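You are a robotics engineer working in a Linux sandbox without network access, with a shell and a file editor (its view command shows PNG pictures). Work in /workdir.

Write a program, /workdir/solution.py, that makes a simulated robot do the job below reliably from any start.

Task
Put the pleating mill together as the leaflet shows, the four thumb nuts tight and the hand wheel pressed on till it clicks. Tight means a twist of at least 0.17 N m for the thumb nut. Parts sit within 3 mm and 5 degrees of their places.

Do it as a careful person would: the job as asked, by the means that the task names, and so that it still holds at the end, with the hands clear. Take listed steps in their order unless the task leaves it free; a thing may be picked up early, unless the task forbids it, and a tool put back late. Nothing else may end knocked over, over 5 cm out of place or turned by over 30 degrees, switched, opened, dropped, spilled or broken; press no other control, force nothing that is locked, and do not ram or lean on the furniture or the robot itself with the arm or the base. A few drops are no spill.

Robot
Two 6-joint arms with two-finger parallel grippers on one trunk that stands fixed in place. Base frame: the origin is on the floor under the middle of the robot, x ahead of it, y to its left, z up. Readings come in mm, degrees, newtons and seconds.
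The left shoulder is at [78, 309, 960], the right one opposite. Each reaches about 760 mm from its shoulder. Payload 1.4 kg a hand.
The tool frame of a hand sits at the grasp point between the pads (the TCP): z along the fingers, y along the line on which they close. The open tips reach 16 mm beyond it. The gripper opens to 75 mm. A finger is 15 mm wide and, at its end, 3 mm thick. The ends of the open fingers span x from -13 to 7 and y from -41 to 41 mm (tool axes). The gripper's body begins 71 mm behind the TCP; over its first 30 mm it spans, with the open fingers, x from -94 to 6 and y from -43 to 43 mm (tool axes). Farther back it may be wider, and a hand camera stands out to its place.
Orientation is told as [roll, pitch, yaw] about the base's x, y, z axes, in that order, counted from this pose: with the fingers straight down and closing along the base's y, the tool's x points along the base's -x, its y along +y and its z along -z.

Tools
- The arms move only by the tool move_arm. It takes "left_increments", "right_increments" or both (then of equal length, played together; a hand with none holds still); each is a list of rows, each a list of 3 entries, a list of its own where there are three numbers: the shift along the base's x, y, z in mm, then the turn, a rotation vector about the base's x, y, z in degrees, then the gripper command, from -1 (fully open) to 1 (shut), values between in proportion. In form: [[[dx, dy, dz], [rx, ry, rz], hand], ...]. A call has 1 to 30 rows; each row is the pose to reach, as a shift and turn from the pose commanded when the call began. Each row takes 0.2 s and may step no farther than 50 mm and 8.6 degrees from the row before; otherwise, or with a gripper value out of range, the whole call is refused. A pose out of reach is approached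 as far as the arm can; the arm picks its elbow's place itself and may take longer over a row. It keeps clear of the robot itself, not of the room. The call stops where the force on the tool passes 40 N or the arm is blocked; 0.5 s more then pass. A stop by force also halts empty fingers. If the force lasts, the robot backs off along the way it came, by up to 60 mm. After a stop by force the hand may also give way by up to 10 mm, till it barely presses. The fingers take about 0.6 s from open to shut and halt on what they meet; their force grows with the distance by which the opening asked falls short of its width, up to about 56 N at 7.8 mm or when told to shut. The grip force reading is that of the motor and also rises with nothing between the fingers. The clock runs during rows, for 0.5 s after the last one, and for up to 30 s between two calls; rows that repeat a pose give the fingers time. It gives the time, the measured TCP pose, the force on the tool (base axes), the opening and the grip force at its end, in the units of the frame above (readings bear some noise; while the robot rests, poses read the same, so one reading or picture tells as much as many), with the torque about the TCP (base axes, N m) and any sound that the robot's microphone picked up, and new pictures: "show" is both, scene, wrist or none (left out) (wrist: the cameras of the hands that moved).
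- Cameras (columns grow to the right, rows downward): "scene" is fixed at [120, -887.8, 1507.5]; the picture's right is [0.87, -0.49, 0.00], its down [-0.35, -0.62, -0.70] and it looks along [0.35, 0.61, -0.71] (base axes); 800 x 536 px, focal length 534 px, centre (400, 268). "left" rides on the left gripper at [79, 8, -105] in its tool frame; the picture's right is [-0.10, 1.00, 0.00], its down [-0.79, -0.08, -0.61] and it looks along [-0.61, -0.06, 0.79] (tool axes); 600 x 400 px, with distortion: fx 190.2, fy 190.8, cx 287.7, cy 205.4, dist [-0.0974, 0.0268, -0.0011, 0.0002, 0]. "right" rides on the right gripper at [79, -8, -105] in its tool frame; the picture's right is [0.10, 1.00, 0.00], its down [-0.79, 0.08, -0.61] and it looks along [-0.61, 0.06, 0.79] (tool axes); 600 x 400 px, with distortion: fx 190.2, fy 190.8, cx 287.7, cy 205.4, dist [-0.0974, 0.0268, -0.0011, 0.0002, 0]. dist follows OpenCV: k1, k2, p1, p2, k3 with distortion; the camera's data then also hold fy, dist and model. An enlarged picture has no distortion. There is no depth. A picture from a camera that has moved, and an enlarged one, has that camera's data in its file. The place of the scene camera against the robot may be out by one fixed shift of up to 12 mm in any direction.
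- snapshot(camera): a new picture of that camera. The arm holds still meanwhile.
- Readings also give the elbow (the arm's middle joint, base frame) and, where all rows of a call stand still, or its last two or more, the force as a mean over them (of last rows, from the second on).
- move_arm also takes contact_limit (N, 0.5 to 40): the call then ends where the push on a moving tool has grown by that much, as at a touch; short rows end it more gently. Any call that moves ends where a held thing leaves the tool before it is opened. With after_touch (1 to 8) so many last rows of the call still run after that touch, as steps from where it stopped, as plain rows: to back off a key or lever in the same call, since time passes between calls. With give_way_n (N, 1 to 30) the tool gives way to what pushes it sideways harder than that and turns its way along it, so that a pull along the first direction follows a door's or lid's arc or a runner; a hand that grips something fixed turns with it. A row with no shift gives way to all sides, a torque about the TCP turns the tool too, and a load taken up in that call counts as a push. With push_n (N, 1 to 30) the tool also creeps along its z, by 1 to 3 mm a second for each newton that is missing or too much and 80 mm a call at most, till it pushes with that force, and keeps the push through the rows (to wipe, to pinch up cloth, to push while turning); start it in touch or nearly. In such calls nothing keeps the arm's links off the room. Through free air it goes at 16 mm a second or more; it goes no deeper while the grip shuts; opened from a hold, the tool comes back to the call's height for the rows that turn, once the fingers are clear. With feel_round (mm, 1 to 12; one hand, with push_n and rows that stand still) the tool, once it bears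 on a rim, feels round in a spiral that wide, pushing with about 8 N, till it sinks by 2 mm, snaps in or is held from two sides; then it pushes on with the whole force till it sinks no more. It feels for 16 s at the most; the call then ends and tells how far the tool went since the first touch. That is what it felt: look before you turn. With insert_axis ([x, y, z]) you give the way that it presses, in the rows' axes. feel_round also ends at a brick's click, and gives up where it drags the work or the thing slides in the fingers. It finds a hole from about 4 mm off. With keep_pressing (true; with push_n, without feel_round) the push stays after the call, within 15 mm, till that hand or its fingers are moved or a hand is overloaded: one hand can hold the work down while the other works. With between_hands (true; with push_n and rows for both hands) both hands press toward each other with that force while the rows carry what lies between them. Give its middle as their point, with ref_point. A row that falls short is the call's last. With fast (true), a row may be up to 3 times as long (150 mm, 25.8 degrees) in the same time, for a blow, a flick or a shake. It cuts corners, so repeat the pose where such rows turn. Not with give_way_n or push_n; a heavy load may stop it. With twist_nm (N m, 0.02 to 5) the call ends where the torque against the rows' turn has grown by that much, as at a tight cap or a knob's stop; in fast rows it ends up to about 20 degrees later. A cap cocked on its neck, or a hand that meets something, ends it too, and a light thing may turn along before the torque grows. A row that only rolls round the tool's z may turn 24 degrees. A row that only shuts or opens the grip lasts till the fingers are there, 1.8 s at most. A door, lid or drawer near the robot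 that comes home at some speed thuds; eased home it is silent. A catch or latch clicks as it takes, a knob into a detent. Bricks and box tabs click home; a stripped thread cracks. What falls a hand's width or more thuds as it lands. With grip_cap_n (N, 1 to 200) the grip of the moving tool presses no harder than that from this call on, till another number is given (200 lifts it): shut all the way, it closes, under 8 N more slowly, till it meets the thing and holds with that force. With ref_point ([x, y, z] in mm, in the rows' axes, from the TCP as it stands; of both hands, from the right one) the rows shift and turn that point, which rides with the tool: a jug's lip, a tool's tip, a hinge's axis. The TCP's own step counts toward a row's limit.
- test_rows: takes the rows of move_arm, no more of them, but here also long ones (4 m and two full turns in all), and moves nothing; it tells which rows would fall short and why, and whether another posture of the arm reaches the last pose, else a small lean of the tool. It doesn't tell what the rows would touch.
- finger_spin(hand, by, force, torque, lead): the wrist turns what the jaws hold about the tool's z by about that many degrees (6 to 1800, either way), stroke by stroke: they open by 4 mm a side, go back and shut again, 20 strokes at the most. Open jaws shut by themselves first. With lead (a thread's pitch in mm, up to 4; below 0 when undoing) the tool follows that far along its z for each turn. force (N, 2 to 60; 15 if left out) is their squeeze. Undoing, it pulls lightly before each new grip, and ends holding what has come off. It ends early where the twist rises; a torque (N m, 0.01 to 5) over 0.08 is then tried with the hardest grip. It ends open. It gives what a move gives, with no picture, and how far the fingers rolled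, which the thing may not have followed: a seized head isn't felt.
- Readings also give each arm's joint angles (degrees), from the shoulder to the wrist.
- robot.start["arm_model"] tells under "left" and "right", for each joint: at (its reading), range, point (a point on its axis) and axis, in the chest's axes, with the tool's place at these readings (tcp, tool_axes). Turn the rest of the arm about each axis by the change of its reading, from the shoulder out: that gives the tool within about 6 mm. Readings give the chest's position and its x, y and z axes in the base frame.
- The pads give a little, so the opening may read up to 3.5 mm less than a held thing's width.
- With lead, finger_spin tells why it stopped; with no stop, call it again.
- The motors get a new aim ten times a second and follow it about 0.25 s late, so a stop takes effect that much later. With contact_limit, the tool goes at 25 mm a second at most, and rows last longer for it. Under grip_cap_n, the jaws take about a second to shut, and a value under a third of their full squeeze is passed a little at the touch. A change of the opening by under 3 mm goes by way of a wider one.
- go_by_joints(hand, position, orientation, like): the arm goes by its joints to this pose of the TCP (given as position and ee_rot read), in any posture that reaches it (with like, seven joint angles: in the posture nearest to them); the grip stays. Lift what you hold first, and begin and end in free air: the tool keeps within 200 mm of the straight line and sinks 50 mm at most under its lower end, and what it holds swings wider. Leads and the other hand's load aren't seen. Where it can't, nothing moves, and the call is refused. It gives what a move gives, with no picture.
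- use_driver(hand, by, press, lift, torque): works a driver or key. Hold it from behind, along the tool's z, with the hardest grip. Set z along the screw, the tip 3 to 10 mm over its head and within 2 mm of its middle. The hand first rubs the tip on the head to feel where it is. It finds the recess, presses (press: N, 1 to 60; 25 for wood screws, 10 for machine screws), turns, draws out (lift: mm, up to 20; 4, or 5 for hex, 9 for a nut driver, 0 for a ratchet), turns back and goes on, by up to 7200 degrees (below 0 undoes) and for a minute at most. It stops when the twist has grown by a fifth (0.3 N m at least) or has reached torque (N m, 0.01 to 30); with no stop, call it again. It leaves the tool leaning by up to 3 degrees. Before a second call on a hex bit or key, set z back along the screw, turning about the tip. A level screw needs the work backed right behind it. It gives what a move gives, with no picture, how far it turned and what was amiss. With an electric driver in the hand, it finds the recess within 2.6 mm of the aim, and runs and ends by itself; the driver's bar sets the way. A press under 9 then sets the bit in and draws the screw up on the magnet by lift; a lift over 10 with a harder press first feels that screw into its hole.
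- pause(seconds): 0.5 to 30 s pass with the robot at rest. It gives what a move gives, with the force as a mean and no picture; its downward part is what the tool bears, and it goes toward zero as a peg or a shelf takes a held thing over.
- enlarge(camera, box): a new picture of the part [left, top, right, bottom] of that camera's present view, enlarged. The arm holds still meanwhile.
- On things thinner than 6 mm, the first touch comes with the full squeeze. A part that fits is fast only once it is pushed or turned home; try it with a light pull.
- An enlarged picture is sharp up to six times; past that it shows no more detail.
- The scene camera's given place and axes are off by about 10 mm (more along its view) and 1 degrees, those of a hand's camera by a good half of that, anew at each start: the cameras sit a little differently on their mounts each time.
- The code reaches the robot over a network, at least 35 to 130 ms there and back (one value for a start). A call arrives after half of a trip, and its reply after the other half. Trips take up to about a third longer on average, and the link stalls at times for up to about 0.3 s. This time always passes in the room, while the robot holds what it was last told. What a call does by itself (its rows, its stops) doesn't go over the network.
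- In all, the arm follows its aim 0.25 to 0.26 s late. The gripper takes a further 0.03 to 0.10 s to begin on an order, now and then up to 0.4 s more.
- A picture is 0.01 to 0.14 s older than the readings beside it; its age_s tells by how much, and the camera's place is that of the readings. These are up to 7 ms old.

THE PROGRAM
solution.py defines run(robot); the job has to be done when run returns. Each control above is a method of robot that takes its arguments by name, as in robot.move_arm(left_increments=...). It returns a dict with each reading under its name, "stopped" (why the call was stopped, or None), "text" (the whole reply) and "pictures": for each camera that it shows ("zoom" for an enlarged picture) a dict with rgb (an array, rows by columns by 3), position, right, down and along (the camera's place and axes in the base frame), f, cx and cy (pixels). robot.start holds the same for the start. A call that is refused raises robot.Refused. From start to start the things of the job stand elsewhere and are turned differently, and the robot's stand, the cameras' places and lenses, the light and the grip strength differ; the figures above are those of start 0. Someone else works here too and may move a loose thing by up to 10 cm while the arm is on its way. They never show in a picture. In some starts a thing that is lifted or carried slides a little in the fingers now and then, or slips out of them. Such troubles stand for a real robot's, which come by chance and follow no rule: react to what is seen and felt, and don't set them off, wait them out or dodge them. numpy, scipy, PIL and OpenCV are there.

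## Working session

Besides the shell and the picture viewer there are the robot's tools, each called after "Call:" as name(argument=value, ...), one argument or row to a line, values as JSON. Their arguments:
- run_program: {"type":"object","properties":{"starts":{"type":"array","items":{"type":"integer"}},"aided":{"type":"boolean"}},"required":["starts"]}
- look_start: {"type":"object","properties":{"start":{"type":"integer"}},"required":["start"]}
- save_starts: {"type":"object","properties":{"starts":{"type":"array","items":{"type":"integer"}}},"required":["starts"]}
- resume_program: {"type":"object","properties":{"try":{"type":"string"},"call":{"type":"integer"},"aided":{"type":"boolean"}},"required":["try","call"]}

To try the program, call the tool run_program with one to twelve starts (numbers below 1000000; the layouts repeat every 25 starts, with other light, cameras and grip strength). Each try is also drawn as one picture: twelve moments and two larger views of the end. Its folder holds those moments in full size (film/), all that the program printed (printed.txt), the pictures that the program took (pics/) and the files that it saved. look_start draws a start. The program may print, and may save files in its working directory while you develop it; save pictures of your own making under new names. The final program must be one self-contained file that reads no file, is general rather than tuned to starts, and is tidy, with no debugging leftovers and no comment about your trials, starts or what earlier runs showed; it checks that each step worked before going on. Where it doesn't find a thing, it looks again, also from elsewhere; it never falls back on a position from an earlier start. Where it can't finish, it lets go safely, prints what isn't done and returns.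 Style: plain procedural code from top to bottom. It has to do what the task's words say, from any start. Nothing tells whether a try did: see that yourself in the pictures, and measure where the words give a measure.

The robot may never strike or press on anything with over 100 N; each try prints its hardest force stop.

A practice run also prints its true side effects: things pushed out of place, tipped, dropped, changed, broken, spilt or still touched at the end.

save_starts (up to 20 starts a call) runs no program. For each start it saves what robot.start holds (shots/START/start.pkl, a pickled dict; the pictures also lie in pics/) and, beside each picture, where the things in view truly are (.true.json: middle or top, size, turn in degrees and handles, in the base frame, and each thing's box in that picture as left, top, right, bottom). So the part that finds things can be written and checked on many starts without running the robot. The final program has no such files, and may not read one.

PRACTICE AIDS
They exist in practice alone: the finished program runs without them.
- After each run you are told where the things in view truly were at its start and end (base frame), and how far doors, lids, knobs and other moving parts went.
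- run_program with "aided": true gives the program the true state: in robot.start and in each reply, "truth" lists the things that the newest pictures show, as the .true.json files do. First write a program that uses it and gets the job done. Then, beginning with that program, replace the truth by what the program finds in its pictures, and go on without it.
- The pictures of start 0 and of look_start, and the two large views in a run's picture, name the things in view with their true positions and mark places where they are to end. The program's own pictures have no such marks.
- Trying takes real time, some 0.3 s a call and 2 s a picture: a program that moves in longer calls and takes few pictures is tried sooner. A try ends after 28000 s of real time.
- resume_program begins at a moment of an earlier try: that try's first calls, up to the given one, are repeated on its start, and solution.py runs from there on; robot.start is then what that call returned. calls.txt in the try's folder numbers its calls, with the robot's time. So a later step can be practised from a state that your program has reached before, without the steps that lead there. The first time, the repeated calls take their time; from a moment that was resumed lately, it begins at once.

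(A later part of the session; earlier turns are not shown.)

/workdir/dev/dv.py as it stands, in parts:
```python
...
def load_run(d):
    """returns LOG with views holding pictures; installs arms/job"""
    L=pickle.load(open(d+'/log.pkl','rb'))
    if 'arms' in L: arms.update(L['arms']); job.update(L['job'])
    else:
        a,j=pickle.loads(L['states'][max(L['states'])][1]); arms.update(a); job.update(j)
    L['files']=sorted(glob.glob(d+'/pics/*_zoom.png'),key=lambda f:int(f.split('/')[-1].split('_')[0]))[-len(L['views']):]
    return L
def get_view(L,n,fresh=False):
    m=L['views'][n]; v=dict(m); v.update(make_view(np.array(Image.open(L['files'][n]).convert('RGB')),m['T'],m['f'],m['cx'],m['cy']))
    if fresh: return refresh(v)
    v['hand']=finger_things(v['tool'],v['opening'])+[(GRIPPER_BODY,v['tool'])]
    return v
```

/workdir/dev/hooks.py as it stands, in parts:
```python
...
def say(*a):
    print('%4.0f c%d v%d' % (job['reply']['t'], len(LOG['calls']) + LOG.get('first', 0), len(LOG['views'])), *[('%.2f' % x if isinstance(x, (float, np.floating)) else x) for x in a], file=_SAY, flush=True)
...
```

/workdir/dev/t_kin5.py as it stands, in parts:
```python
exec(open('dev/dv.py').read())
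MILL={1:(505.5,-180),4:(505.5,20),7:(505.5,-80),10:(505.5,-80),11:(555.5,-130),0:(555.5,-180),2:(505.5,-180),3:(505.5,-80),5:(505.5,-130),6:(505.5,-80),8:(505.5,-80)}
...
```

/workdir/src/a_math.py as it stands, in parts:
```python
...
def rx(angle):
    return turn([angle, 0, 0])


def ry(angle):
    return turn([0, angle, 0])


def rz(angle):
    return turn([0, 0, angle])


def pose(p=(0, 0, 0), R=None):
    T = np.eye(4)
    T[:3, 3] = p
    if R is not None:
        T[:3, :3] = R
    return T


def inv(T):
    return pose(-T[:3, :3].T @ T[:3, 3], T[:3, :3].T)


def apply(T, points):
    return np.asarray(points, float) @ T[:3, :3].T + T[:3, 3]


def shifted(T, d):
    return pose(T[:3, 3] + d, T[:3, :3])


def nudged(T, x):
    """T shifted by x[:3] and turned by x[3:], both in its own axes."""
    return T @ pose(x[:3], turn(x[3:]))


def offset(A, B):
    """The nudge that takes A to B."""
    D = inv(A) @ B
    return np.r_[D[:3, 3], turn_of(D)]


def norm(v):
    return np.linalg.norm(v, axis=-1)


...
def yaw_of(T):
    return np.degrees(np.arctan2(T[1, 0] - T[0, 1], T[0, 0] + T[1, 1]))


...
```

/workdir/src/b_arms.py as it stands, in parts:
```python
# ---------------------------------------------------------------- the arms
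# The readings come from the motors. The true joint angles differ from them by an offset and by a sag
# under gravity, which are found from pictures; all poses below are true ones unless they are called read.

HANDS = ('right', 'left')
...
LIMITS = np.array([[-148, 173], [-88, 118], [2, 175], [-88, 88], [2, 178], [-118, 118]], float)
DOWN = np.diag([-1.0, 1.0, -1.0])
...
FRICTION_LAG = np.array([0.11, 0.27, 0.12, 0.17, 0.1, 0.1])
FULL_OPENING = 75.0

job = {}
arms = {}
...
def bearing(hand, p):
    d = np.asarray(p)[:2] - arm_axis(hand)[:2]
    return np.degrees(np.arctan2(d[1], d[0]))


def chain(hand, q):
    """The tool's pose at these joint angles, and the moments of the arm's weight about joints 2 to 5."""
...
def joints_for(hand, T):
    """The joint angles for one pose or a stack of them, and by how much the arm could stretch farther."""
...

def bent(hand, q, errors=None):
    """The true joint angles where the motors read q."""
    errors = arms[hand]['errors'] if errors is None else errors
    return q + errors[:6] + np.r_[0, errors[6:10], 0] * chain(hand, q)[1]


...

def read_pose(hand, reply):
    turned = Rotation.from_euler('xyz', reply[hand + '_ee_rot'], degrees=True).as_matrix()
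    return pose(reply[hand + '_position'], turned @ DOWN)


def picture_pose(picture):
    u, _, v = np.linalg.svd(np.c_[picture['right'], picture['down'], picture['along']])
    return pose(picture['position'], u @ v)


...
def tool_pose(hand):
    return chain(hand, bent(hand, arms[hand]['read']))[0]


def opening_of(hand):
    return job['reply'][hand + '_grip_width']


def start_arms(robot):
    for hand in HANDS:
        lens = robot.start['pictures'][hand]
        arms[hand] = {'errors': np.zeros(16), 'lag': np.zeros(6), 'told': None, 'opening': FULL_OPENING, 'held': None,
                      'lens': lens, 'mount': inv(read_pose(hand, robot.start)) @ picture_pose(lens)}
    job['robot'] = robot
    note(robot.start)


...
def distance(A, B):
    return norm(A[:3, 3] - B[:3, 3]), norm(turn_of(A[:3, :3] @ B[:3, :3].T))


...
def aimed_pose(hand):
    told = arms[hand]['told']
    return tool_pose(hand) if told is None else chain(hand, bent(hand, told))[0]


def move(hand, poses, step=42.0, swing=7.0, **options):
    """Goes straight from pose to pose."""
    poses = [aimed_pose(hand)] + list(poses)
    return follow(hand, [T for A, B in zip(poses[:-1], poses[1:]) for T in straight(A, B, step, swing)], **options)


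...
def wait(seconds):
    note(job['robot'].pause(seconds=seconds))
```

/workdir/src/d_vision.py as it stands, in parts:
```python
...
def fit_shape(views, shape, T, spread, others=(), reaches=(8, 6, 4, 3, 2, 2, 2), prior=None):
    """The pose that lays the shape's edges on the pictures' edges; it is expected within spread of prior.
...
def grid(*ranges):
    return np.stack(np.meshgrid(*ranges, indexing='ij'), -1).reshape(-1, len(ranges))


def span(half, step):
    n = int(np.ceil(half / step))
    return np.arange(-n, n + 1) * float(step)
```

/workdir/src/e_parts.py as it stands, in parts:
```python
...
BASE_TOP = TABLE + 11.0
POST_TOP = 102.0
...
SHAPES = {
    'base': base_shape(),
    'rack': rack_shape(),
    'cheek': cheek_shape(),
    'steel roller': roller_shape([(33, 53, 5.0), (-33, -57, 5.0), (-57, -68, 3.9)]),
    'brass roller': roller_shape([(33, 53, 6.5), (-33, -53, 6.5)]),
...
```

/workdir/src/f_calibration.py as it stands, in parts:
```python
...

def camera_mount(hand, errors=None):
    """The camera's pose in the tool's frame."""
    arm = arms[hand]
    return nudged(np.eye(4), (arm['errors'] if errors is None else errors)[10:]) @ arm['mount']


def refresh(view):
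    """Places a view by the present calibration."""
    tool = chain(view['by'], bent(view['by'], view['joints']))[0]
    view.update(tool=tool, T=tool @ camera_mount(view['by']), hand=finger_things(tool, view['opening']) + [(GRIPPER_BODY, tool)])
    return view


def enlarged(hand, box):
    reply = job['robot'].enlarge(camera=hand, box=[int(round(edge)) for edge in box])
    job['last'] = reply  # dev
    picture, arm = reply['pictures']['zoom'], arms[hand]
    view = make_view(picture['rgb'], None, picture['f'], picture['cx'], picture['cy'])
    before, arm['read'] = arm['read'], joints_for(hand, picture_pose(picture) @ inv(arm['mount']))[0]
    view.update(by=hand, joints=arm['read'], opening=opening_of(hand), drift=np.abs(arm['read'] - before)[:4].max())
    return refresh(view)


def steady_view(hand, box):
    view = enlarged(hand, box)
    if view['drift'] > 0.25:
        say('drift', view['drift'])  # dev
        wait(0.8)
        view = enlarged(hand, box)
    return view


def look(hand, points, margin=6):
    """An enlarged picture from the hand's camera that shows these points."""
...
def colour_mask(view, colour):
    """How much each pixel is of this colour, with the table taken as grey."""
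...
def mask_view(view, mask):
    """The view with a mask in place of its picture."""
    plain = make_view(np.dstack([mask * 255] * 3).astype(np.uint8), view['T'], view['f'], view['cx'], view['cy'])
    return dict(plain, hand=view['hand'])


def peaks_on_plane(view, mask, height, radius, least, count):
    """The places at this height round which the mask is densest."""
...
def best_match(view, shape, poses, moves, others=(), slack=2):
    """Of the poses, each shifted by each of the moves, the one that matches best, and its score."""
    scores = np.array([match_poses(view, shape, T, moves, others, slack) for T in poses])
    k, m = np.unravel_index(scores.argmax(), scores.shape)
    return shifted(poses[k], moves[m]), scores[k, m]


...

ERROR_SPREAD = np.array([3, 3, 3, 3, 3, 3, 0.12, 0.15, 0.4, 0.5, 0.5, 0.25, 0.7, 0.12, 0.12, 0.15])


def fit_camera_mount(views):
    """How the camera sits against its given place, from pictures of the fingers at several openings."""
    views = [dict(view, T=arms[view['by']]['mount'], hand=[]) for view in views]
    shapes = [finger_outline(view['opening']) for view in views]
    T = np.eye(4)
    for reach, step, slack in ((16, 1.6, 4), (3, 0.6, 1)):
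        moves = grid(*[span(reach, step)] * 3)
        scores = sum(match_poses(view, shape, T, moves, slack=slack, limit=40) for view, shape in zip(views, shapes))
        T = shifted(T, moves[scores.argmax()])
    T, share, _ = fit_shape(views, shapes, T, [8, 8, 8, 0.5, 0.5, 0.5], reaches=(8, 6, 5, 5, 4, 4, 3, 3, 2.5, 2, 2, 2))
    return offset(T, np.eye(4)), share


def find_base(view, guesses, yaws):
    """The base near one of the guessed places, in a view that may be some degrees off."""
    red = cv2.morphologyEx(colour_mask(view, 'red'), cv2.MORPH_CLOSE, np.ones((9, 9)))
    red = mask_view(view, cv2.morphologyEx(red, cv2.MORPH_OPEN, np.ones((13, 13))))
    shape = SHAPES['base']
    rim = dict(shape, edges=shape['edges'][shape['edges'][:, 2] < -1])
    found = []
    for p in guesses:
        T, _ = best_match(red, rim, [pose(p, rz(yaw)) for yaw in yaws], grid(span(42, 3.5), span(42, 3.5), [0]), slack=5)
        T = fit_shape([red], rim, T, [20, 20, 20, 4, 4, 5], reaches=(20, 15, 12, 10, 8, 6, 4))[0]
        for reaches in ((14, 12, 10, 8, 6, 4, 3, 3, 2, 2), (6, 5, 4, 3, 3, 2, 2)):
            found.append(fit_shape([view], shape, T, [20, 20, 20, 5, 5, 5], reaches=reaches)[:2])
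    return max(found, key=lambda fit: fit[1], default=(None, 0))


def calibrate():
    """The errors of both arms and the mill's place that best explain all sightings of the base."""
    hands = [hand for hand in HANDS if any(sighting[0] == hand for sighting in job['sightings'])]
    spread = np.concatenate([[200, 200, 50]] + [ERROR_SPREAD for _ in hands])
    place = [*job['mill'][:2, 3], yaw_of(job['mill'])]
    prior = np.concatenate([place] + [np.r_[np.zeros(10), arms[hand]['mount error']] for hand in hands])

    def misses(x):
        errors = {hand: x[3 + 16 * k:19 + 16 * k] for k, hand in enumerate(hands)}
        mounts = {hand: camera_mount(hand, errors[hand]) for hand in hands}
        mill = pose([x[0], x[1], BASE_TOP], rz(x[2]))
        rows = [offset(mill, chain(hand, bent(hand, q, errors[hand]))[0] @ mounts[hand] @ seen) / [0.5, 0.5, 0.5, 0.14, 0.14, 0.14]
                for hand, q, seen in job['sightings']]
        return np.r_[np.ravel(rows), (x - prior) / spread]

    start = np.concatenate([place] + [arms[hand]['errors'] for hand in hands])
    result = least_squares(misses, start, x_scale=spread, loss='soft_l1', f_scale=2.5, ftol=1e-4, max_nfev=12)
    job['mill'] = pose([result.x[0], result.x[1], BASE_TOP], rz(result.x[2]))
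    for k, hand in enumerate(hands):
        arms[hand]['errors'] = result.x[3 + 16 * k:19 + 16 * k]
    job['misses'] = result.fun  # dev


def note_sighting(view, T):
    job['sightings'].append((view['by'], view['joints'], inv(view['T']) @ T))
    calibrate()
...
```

```bash
cd /workdir && python - <<'E'
s=open('src/b_arms.py').read()
s=s.replace("""# The readings come from the motors. The true joint angles differ from them by an offset and by a sag
# under gravity, which are found from pictures; all poses below are true ones unless they are called read.
""","""# The readings come from the motors. The true pose differs from them by joint offsets, a sag under gravity
# and a shift, which are found from pictures; all poses below are true ones unless they are called read.
# An arm's errors are 6 offsets, 4 sags, 6 for its camera's mount and the tool's 3 in the home posture.
""")
old=s[s.index("def bent(hand"):s.index("def read_pose")]
new='''def bent(hand, q, errors):
    return q + errors[:6] + np.r_[0, errors[6:10], 0] * chain(hand, q)[1]


def shift_of(hand, errors):
    return errors[16:] + chain(hand, HOME)[0][:3, 3] - chain(hand, bent(hand, HOME, errors))[0][:3, 3]


def true_pose(hand, q):
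    """Where the tool is when the motors read q."""
    return shifted(chain(hand, bent(hand, q, arms[hand]['errors']))[0], arms[hand]['shift'])


def motor_joints(hand, T):
    errors = arms[hand]['errors']
    q = joints_for(hand, shifted(T, -arms[hand]['shift']))[0]
    guess = 2 * q - bent(hand, q, errors)
    return guess + q - bent(hand, guess, errors)


def room_to_move(hand, T):
    """At least 0 where the arm reaches the pose or poses T with something to spare, in mm and degrees."""
    room = np.inf
    for shift, offsets in ((np.zeros(3), 0), (arms[hand]['shift'], arms[hand]['errors'][:6])):
        q, slack = joints_for(hand, T - pose(shift) + np.eye(4))
        spare = np.minimum(q - offsets - LIMITS[:, 0], LIMITS[:, 1] - q + offsets).min(-1)
        room = np.minimum(room, np.minimum(2 * (spare - 4), slack - 4))
    return room


'''
s=s.replace(old,new)
s=s.replace("FULL_OPENING = 75.0\n","FULL_OPENING = 75.0\nHOME = np.array([0, 8, 95, 77, 90, 0.0])\n")
s=s.replace("return chain(hand, bent(hand, arms[hand]['read']))[0]","return true_pose(hand, arms[hand]['read'])")
s=s.replace("""    told = arms[hand]['told']
    return tool_pose(hand) if told is None else chain(hand, bent(hand, told))[0]""","""    return tool_pose(hand) if arms[hand]['told'] is None else true_pose(hand, arms[hand]['told'])""")
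s=s.replace("""{'errors': np.zeros(16), 'lag': np.zeros(6), 'told': None, 'opening': FULL_OPENING, 'held': None,
                      'lens'""","""{'errors': np.zeros(19), 'shift': np.zeros(3), 'lag': np.zeros(6), 'told': None, 'opening': FULL_OPENING,
                      'held': None, 'lens'""")
open('src/b_arms.py','w').write(s)

s=open('src/f_calibration.py').read()
s=s.replace("""def camera_mount(hand, errors=None):
    \"\"\"The camera's pose in the tool's frame.\"\"\"
    arm = arms[hand]
    return nudged(np.eye(4), (arm['errors'] if errors is None else errors)[10:]) @ arm['mount']""","""def camera_mount(hand, errors=None):
    \"\"\"The camera's pose in the tool's frame.\"\"\"
    return nudged(np.eye(4), (arms[hand]['errors'] if errors is None else errors)[10:16]) @ arms[hand]['mount']""")
s=s.replace("tool = chain(view['by'], bent(view['by'], view['joints']))[0]","tool = true_pose(view['by'], view['joints'])")
s=s.replace("""    before, arm['read'] = arm['read'], joints_for(hand, picture_pose(picture) @ inv(arm['mount']))[0]
    view.update(by=hand, joints=arm['read'], opening=opening_of(hand), drift=np.abs(arm['read'] - before)[:4].max())
""","""    before, arm['read'] = tool_pose(hand), joints_for(hand, picture_pose(picture) @ inv(arm['mount']))[0]
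    view.update(by=hand, joints=arm['read'], opening=opening_of(hand), drift=distance(before, tool_pose(hand))[0])
""")
s=s.replace("view['drift'] > 0.25","view['drift'] > 1.5")
old=s[s.index("ERROR_SPREAD = "):s.index("def fit_camera_mount")]
s=s.replace(old,"""USUAL_ERRORS = np.r_[-0.4, -0.4, 0.6, 0, 0, 0, 0.04, -0.02, 0.4, 0.1, 0.6, np.zeros(8)]
ERROR_SPREAD = np.r_[0.7, 0.6, 0.6, 3.5, 3, 3, 0.03, 0.05, 0.2, 0.4, 0.6, 0.3, 0.4, 0.12, 0.12, 0.15, 3, 2, 2]


""")
old=s[s.index("def find_base"):]
new='''def find_base(view, guesses, yaws):
    """The base near one of the guessed places, in a view that may be some degrees off."""
    red = cv2.morphologyEx(colour_mask(view, 'red'), cv2.MORPH_CLOSE, np.ones((9, 9)))
    red = mask_view(view, cv2.morphologyEx(red, cv2.MORPH_OPEN, np.ones((13, 13))))
    shape = SHAPES['base']
    rim = dict(shape, edges=shape['edges'][shape['edges'][:, 2] < -1])
    best, score = None, 0
    for p in guesses:
        T, _ = best_match(red, rim, [pose(p, rz(yaw)) for yaw in yaws], grid(span(42, 3.5), span(42, 3.5), [0]), slack=5)
        T = fit_shape([red], rim, T, [20, 20, 20, 4, 4, 5], reaches=(20, 15, 12, 10, 8, 6, 4))[0]
        for reaches in ((14, 12, 10, 8, 6, 4, 3, 3, 2, 2), (6, 5, 4, 3, 3, 2, 2)):
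            fitted, share, count = fit_shape([view], shape, T, [20, 20, 20, 5, 5, 5], reaches=reaches)
            if share * min(count / 330, 1) > score:
                best, score = fitted, share * min(count / 330, 1)
        if score > 0.55:
            break
    return best, score


def red_places(view):
    return list(peaks_on_plane(view, colour_mask(view, 'red'), BASE_TOP, 60, 0.3, 3))


def calibrate():
    """The errors of both arms and the mill's place that best explain all sightings of the base."""
    hands = [hand for hand in HANDS if any(sighting[0] == hand for sighting in job['sightings'])]
    spread = np.concatenate([[200, 200, 50]] + [ERROR_SPREAD for _ in hands])
    place = [*job['mill'][:2, 3], yaw_of(job['mill'])]
    prior = np.concatenate([place] + [USUAL_ERRORS + np.r_[np.zeros(10), arms[hand]['mount error'], 0, 0, 0] for hand in hands])

    def misses(x):
        mill, rows = pose([x[0], x[1], BASE_TOP], rz(x[2])), []
        for hand, errors in zip(hands, x[3:].reshape(-1, 19)):
            mount, shift = camera_mount(hand, errors), shift_of(hand, errors)
            rows += [offset(mill, shifted(chain(hand, bent(hand, q, errors))[0], shift) @ mount @ seen) / np.repeat([0.6, 0.14], 3)
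                     for by, q, seen in job['sightings'] if by == hand]
        return np.r_[np.ravel(rows), (x - prior) / spread]

    start = np.concatenate([place] + [arms[hand]['errors'] for hand in hands])
    result = least_squares(misses, start, x_scale=spread, loss='soft_l1', f_scale=2.5, ftol=1e-4, max_nfev=15)
    job['mill'] = pose([result.x[0], result.x[1], BASE_TOP], rz(result.x[2]))
    for hand, errors in zip(hands, result.x[3:].reshape(-1, 19)):
        arms[hand].update(errors=errors, shift=shift_of(hand, errors))
    job['misses'] = result.fun[:-len(start)].reshape(-1, 6)  # dev


def note_sighting(view, T):
    job['sightings'].append((view['by'], view['joints'], inv(view['T']) @ T))
    calibrate()


def viewpoints(hand, target, ranges, tilts=(0, 12, 24, 36)):
    """Tool poses well within reach from which the target lies before the finger tips, at one of these ranges."""
    poses = []
    for yaw, tilt, side, reach in grid([-60, -30, 0, 30, 60], tilts, [-18, 0, 18], ranges):
        R = rz(bearing(hand, target)) @ rx(side) @ ry(-tilt) @ rz(yaw) @ DOWN
        poses.append(pose(target - R @ (arms[hand]['mount'][:3, 3] + ry(-17) @ [0, 0, reach]), R))
    poses = np.array(poses)
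    return poses[(room_to_move(hand, poses) > 22) & (poses[:, 2, 3] > BASE_TOP + POST_TOP + 60)]


def calibrate_arm(hand, wanted):
    """Looks at the base from postures that differ as much as they can."""
    used, good = [], 0
    while good < wanted and len(used) < 2 * wanted:
        poses = viewpoints(hand, job['mill'][:3, 3], (285, 340))
        joints = joints_for(hand, poses)[0]
        if used:
            k = np.argmax(np.min([norm((joints - q) * [2, 1, 1, 1, 1, 0.5]) for q in used], 0))
        else:
            k = np.argmin(norm(joints - np.median(joints, 0)))
        used.append(joints[k])
        move(hand, [poses[k]], opening=FULL_OPENING)
        wait(0.5)
        view = look(hand, apply(job['mill'], SHAPES['base']['corners']), 6 if good > 1 else 22)
        T, share = find_base(view, [job['mill'][:3, 3]] + red_places(view), yaw_of(job['mill']) + span(9, 3))
        say('sighting', hand, share, offset(job['mill'], T))  # dev
        if share > 0.42:
            note_sighting(view, T)
            good += 1
    return good >= 3
'''
s=s.replace(old,new)
open('src/f_calibration.py','w').write(s)
s=open('dev/dv.py').read()
s+='''
def recal(L):
    """recalibrate an old log under the present model"""
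    for h in HANDS:
        arms[h]['errors']=np.r_[arms[h]['errors'][:16],0,0,0]; arms[h]['shift']=np.zeros(3)
    job['sightings']=[s for s in job['sightings'] if joints_for(s[0],chain(s[0],s[1])[0])[1]>22 or s[0]=='left']
    calibrate(); calibrate()
'''
open('dev/dv.py','w').write(s)
E
cat > /tmp/a.py <<'E'
exec(open('dev/dv.py').read())
for s in list(range(25,34))+[35,36]:
    L=load_run(f'runs/012_start{s}'); t=time.time(); recal(L)
    v=get_view(L,6,True); n=fit_shape([v],SHAPES['base'],job['mill'],[5,5,5,1,1,1])[2]
    print(s,job['mill'][:2,3],'%.1f'%yaw_of(job['mill']),job['misses'].std(0),arms['right']['errors'][[0,1,2,3,16,17,18]],arms['left']['errors'][[0,1,2,3,16,17,18]],'%.1f'%(time.time()-t),n)
E
python /tmp/a.py
```

```text
25 [ 556.34 -181.93] -0.7 [0.95 1.08 1.43 1.1  0.83 0.82] [-0.46 -0.38 -0.07 -2.49 -0.1  -0.6   0.9 ] [-0.52 -0.33  0.74  1.16  0.1   0.6  -2.13] 8.0 533
26 [ 506.14 -180.56] -0.2 [0.49 0.86 0.7  0.76 0.39 0.78] [-0.45 -0.47  0.6   3.64  0.42 -0.01  0.12] [-0.21 -0.43  0.69  1.11 -0.42  0.01 -0.58] 6.7 531
27 [ 507.59 -181.85] -0.4 [1.29 1.56 0.85 1.44 0.54 1.  ] [-1.36 -0.84  0.46  1.59  1.48  0.22 -0.34] [-0.41 -0.04  0.57  5.6  -1.48 -0.22 -0.59] 8.6 516
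28 [508.28 -80.26] -0.1 [0.61 1.04 1.3  0.85 0.72 0.68] [-0.29 -0.49  0.38  0.84  0.28 -0.83  0.64] [-0.13 -0.39  1.1   2.74 -0.28  0.83 -0.94] 6.8 534
29 [507.25  19.9 ] -0.0 [0.59 1.04 1.04 0.92 0.33 0.92] [-0.42 -0.53  0.35  3.54 -0.41 -0.41 -0.4 ] [-0.65 -0.61  0.36  0.67  0.41  0.41  0.1 ] 6.0 535
30 [ 507.33 -130.33] -0.2 [0.83 1.04 1.33 1.34 0.53 1.01] [-1.03 -0.26  0.29  0.48  0.73  0.05 -0.28] [-0.58 -0.66  0.79  0.75 -0.73 -0.05 -1.87] 6.5 533
31 [506.84 -81.08] -0.2 [0.97 1.29 0.9  0.67 0.53 0.88] [-0.75 -0.32  0.35  1.9   0.13  1.12  0.28] [-0.67 -0.37  0.84  2.01 -0.13 -1.12 -1.21] 5.5 535
32 [506.86 -79.61] -0.1 [0.72 0.93 1.08 0.89 0.39 0.86] [-0.49 -0.55  0.56  0.01  0.21  0.2   0.34] [-0.37 -0.31  0.97  2.18 -0.21 -0.2  -0.68] 6.8 536
33 [507.4 -80.1] 0.1 [0.66 0.73 0.98 0.81 0.34 0.94] [-0.92 -0.26  0.18 -1.92  0.97  0.61 -0.7 ] [-0.35 -0.53  0.76  2.09 -0.97 -0.61 -0.65] 9.6 535
35 [507.59 -81.07] -0.6 [0.99 0.96 1.29 0.79 0.76 0.88] [-0.53 -0.17  0.28  1.93 -0.49 -0.14  0.15] [-0.82 -0.43  0.56 -1.43  0.49  0.14 -1.  ] 7.4 534
36 [ 554.17 -134.95] -1.7 [0.76 0.94 1.55 0.77 0.44 0.88] [-1.5   0.44  0.58  6.18 -5.05  1.41  2.35] [ 0.77 -1.21  1.09 -1.22  5.05 -1.41 -1.21] 6.6 519
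```

```bash
cd /workdir; ls; ls src dev runs; wc -l src/* dev/*.py; nproc; free -g
```

```text
build.py
dev
ls_truth.py
pics
runs
shots
solution.py
src
start0
dev:
base0.py
basefit.pkl
basefit2.pkl
dv.py
fitbase.py
geo1.py
geo2.py
geo3.py
geo4.py
geo5.py
hooks.py
kin0.py
kin5.pkl
kinfit.py
kinfit2.py
lib0.py
meas0.py
mont.py
mounts.pkl
t_base.py
t_fingers.py
t_kin3.py
t_kin4.py
t_kin5.py
t_kin6.py
trk.py
true_mill.pkl
x_calib.py
x_settle.py

runs:
001_start0
003_start0
004_start0
005_start0
006_start0
006_start1
006_start10
006_start11
006_start2
006_start3
006_start4
006_start5
006_start6
006_start7
006_start8
006_start9
007_start1
007_start11
007_start4
007_start9
008_start1
009_start1
010_start1
010_start10
010_start4
010_start7
011_start4
012_start25
012_start26
012_start27
012_start28
012_start29
012_start30
012_start31
012_start32
012_start33
012_start34
012_start35
012_start36
013_start36
014_start36

src:
a_math.py
b_arms.py
c_shapes.py
d_vision.py
e_parts.py
f_calibration.py
z_run.py
   84 src/a_math.py
  205 src/b_arms.py
   62 src/c_shapes.py
  176 src/d_vision.py
  192 src/e_parts.py
  197 src/f_calibration.py
   40 src/z_run.py
   18 dev/base0.py
   68 dev/dv.py
   32 dev/fitbase.py
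    7 dev/geo1.py
   79 dev/geo2.py
   42 dev/geo3.py
   22 dev/geo4.py
   41 dev/geo5.py
   52 dev/hooks.py
   18 dev/kin0.py
   37 dev/kinfit.py
   38 dev/kinfit2.py
   62 dev/lib0.py
   23 dev/meas0.py
   11 dev/mont.py
    9 dev/t_base.py
   15 dev/t_fingers.py
   27 dev/t_kin3.py
   33 dev/t_kin4.py
   20 dev/t_kin5.py
   18 dev/t_kin6.py
    9 dev/trk.py
   23 dev/x_calib.py
   11 dev/x_settle.py
 1671 total
2
               total        used        free      shared  buff/cache   available
Mem:               3           0           3           0           0           3
Swap:              0           0           0
```

```bash
cd /workdir; cat src/a_math.py src/b_arms.py
```

```text
import numpy as np
import cv2
from scipy.optimize import least_squares
from scipy.spatial import ConvexHull
from scipy.spatial.transform import Rotation


# ---------------------------------------------------------------- poses (4 x 4, mm and degrees)

def turn(vector):
    return cv2.Rodrigues(np.radians(np.asarray(vector, float)))[0]


def turn_of(R):
    return np.degrees(Rotation.from_matrix(R[:3, :3]).as_rotvec())


def rx(angle):
    return turn([angle, 0, 0])


def ry(angle):
    return turn([0, angle, 0])


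def rz(angle):
    return turn([0, 0, angle])


def pose(p=(0, 0, 0), R=None):
    T = np.eye(4)
    T[:3, 3] = p
    if R is not None:
        T[:3, :3] = R
    return T


def inv(T):
    return pose(-T[:3, :3].T @ T[:3, 3], T[:3, :3].T)


def apply(T, points):
    return np.asarray(points, float) @ T[:3, :3].T + T[:3, 3]


def shifted(T, d):
    return pose(T[:3, 3] + d, T[:3, :3])


def nudged(T, x):
    """T shifted by x[:3] and turned by x[3:], both in its own axes."""
    return T @ pose(x[:3], turn(x[3:]))


def offset(A, B):
    """The nudge that takes A to B."""
    D = inv(A) @ B
    return np.r_[D[:3, 3], turn_of(D)]


def norm(v):
    return np.linalg.norm(v, axis=-1)


def unit(v):
    return v / np.maximum(norm(v), 1e-9)[..., None]


def wrap(angle, period=360):
    return (angle + period / 2) % period - period / 2


def yaw_of(T):
    return np.degrees(np.arctan2(T[1, 0] - T[0, 1], T[0, 0] + T[1, 1]))


def lean_of(T):
    return np.degrees(np.arccos(np.clip(T[2, 2], -1, 1)))


def box_corners(low, high):
    return np.array([[x, y, z] for x in (low[0], high[0]) for y in (low[1], high[1]) for z in (low[2], high[2])], float)


# ---------------------------------------------------------------- the arms
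# The readings come from the motors. The true pose differs from them by joint offsets, a sag under gravity
# and a shift, which are found from pictures; all poses below are true ones unless they are called read.
# An arm's errors are 6 offsets, 4 sags, 6 for its camera's mount and the tool's 3 in the home posture.

HANDS = ('right', 'left')
SIDE = {'left': 1, 'right': -1}
LIMITS = np.array([[-148, 173], [-88, 118], [2, 175], [-88, 88], [2, 178], [-118, 118]], float)
DOWN = np.diag([-1.0, 1.0, -1.0])
WRIST_TO_TCP = np.array([44, 0, 166.3])
UPPER_ARM, FOREARM, FOREARM_BEND = 264.0, np.hypot(245, 60), np.degrees(np.arctan2(60, 245))
FRICTION_LAG = np.array([0.11, 0.27, 0.12, 0.17, 0.1, 0.1])
FULL_OPENING = 75.0
HOME = np.array([0, 8, 95, 77, 90, 0.0])

job = {}
arms = {}


def tool_turn(yaw, tilt, lean=0.0):
    """Fingers down, then tilted forward about the line on which they close, leaned along it, and yawed."""
    return rz(yaw) @ rx(lean) @ ry(-tilt) @ DOWN


def arm_axis(hand):
    return np.array([60.0, 300.0 * SIDE[hand], 960.0])


def bearing(hand, p):
    d = np.asarray(p)[:2] - arm_axis(hand)[:2]
    return np.degrees(np.arctan2(d[1], d[0]))


def chain(hand, q):
    """The tool's pose at these joint angles, and the moments of the arm's weight about joints 2 to 5."""
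    s, first = SIDE[hand], rz(-SIDE[hand] * q[0])
    shoulder = arm_axis(hand) + 20 * first[:, 0]
    elbow = shoulder + first @ ry(q[1]) @ [0, 0, UPPER_ARM]
    knuckle = elbow + first @ ry(q[1] + q[2] - 90) @ [245, 0, 60]
    link = first @ ry(q[1] + q[2] + q[3] - 180)
    wrist = knuckle - 74 * link[:, 2]
    R = link @ rx(s * (q[4] - 90)) @ rz(s * q[5]) @ DOWN
    points, masses = np.array([shoulder, elbow, knuckle, wrist, wrist + 60 * R[:, 2]]), np.array([0, 1.15, 0.7, 0.5, 0.8])
    levers = [masses[k + 1:] @ (points[k + 1:] - points[k]) for k in range(4)]
    axes = [first[:, 1]] * 3 + [s * link[:, 0]]
    moments = [(lever[0] * axis[1] - lever[1] * axis[0]) / 100 for lever, axis in zip(levers, axes)]
    return pose(wrist + R @ WRIST_TO_TCP, R), np.array([0] + moments + [0])


def joints_for(hand, T):
    """The joint angles for one pose or a stack of them, and by how much the arm could stretch farther."""
    s, R = SIDE[hand], T[..., :3, :3]
    wrist = T[..., :3, 3] - R @ WRIST_TO_TCP - arm_axis(hand)
    yaw = np.arctan2(wrist[..., 1], wrist[..., 0])
    c, n, M = np.cos(yaw)[..., None], np.sin(yaw)[..., None], R @ DOWN
    ahead, aside, up = c * M[..., 0, :] + n * M[..., 1, :], c * M[..., 1, :] - n * M[..., 0, :], M[..., 2, :]
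    pitch = np.arctan2(ahead[..., 2], up[..., 2])
    out, high = norm(wrist[..., :2]) - 20 + 74 * np.sin(pitch), wrist[..., 2] + 74 * np.cos(pitch)
    stretch = np.hypot(out, high)
    fold = np.arccos(np.clip((stretch ** 2 - UPPER_ARM ** 2 - FOREARM ** 2) / (2 * UPPER_ARM * FOREARM), -1, 1))
    rise = np.arctan2(out, high) - np.arctan2(FOREARM * np.sin(fold), UPPER_ARM + FOREARM * np.cos(fold))
    angles = [-s * yaw, rise, fold, pitch - rise - fold, -s * np.arcsin(np.clip(aside[..., 2], -1, 1)),
              s * np.arctan2(aside[..., 0], aside[..., 1])]
    q = np.degrees(np.stack(angles, -1)) + [0, 0, FOREARM_BEND, 180 - FOREARM_BEND, 90, 0]
    return q, UPPER_ARM + FOREARM - stretch


def bent(hand, q, errors):
    return q + errors[:6] + np.r_[0, errors[6:10], 0] * chain(hand, q)[1]


def shift_of(hand, errors):
    return errors[16:] + chain(hand, HOME)[0][:3, 3] - chain(hand, bent(hand, HOME, errors))[0][:3, 3]


def true_pose(hand, q):
    """Where the tool is when the motors read q."""
    return shifted(chain(hand, bent(hand, q, arms[hand]['errors']))[0], arms[hand]['shift'])


def motor_joints(hand, T):
    errors = arms[hand]['errors']
    q = joints_for(hand, shifted(T, -arms[hand]['shift']))[0]
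    guess = 2 * q - bent(hand, q, errors)
    return guess + q - bent(hand, guess, errors)


def room_to_move(hand, T):
    """At least 0 where the arm reaches the pose or poses T with something to spare, in mm and degrees."""
    room = np.inf
    for shift, offsets in ((np.zeros(3), 0), (arms[hand]['shift'], arms[hand]['errors'][:6])):
        q, slack = joints_for(hand, T - pose(shift) + np.eye(4))
        spare = np.minimum(q - offsets - LIMITS[:, 0], LIMITS[:, 1] - q + offsets).min(-1)
        room = np.minimum(room, np.minimum(2 * (spare - 4), slack - 4))
    return room


def read_pose(hand, reply):
    turned = Rotation.from_euler('xyz', reply[hand + '_ee_rot'], degrees=True).as_matrix()
    return pose(reply[hand + '_position'], turned @ DOWN)


def picture_pose(picture):
    u, _, v = np.linalg.svd(np.c_[picture['right'], picture['down'], picture['along']])
    return pose(picture['position'], u @ v)


def note(reply):
    """Keeps the newest readings."""
    job['reply'] = reply
    for hand in HANDS:
        arms[hand]['read'] = joints_for(hand, read_pose(hand, reply))[0]
    return reply['stopped'] if 'stopped' in reply else None


def tool_pose(hand):
    return true_pose(hand, arms[hand]['read'])


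def opening_of(hand):
    return job['reply'][hand + '_grip_width']


def start_arms(robot):
    for hand in HANDS:
        lens = robot.start['pictures'][hand]
        arms[hand] = {'errors': np.zeros(19), 'shift': np.zeros(3), 'lag': np.zeros(6), 'told': None, 'opening': FULL_OPENING,
                      'held': None, 'lens': lens, 'mount': inv(read_pose(hand, robot.start)) @ picture_pose(lens)}
    job['robot'] = robot
    note(robot.start)


def between(A, B, share):
    """A pose on the way from A to B; the wrist goes straight, which keeps it within reach."""
    R = turn(turn_of(B[:3, :3] @ A[:3, :3].T) * share) @ A[:3, :3]
    a, b = apply(A, -WRIST_TO_TCP), apply(B, -WRIST_TO_TCP)
    return pose(a + (b - a) * share + R @ WRIST_TO_TCP, R)


def distance(A, B):
    return norm(A[:3, 3] - B[:3, 3]), norm(turn_of(A[:3, :3] @ B[:3, :3].T))


def eased(count, ramp):
    """Shares of a way, row by row, that start and end softly so that the arm does not swing."""
    return np.cumsum(np.convolve(np.ones(count), np.ones(ramp))) / (count * ramp)


def straight(A, B, step=42.0, swing=7.0):
    """Rows from A to B."""
    length, angle = distance(A, B)
    count, pace = int(max(length / step, angle / swing)) + 1, max(length, 4 * angle)
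    ramp = 5 if pace / count > 15 and pace > 50 else 3 if pace / count > 6 else 1
    return [between(A, B, share) for share in eased(count, ramp)]


def grip_value(opening):
    return float(np.clip(1 - 2 * opening / FULL_OPENING, -1, 1))


def follow(hand, path, opening=None, pressing=False, **options):
    """Takes the tool through the poses, one in each row; gives the reason if it was stopped.

    Each joint is told to go farther than it should by what friction holds it back. A move counts from where
    the arm has come to rest, but after one with pressing from what it was told, since something may hold it up."""
    arm = arms[hand]
    joints = arm['read'] if arm['told'] is None else arm['told']
    aims, openings = [chain(hand, joints + FRICTION_LAG * arm['lag'])[0]], [None]
    for T, width in zip(path, np.broadcast_to(arm['opening'] if opening is None else opening, len(path))):
        q = motor_joints(hand, T)
        arm['lag'], joints = np.clip(arm['lag'] + (q - joints) / 0.04, -1, 1), q
        last, aim = aims[-1], chain(hand, q + FRICTION_LAG * arm['lag'])[0]
        count = int(np.max(np.divide(distance(last, aim), [48, 8.3]))) + 1
        aims += [between(last, aim, (k + 1) / count) for k in range(count)]
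        openings += [width] * count
    arm['told'] = None
    for first in range(0, len(aims) - 1, 30):
        start, rows = aims[first], []
        for T, arm['opening'] in zip(aims[first + 1:first + 31], openings[first + 1:]):
            rows.append([(T[:3, 3] - start[:3, 3]).tolist(), turn_of(T[:3, :3] @ start[:3, :3].T).tolist(), grip_value(arm['opening'])])
        stopped = note(job['robot'].move_arm(**{hand + '_increments': rows}, show='none', **options))
        if stopped:
            return stopped
    arm['told'] = joints if pressing else None
    return None


def aimed_pose(hand):
    return tool_pose(hand) if arms[hand]['told'] is None else true_pose(hand, arms[hand]['told'])


def move(hand, poses, step=42.0, swing=7.0, **options):
    """Goes straight from pose to pose."""
    poses = [aimed_pose(hand)] + list(poses)
    return follow(hand, [T for A, B in zip(poses[:-1], poses[1:]) for T in straight(A, B, step, swing)], **options)


def set_opening(hand, opening, **options):
    arms[hand]['opening'] = opening
    rows = [[[0, 0, 0], [0, 0, 0], grip_value(opening)]]
    return note(job['robot'].move_arm(**{hand + '_increments': rows}, show='none', **options))


def wait(seconds):
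    note(job['robot'].pause(seconds=seconds))
```

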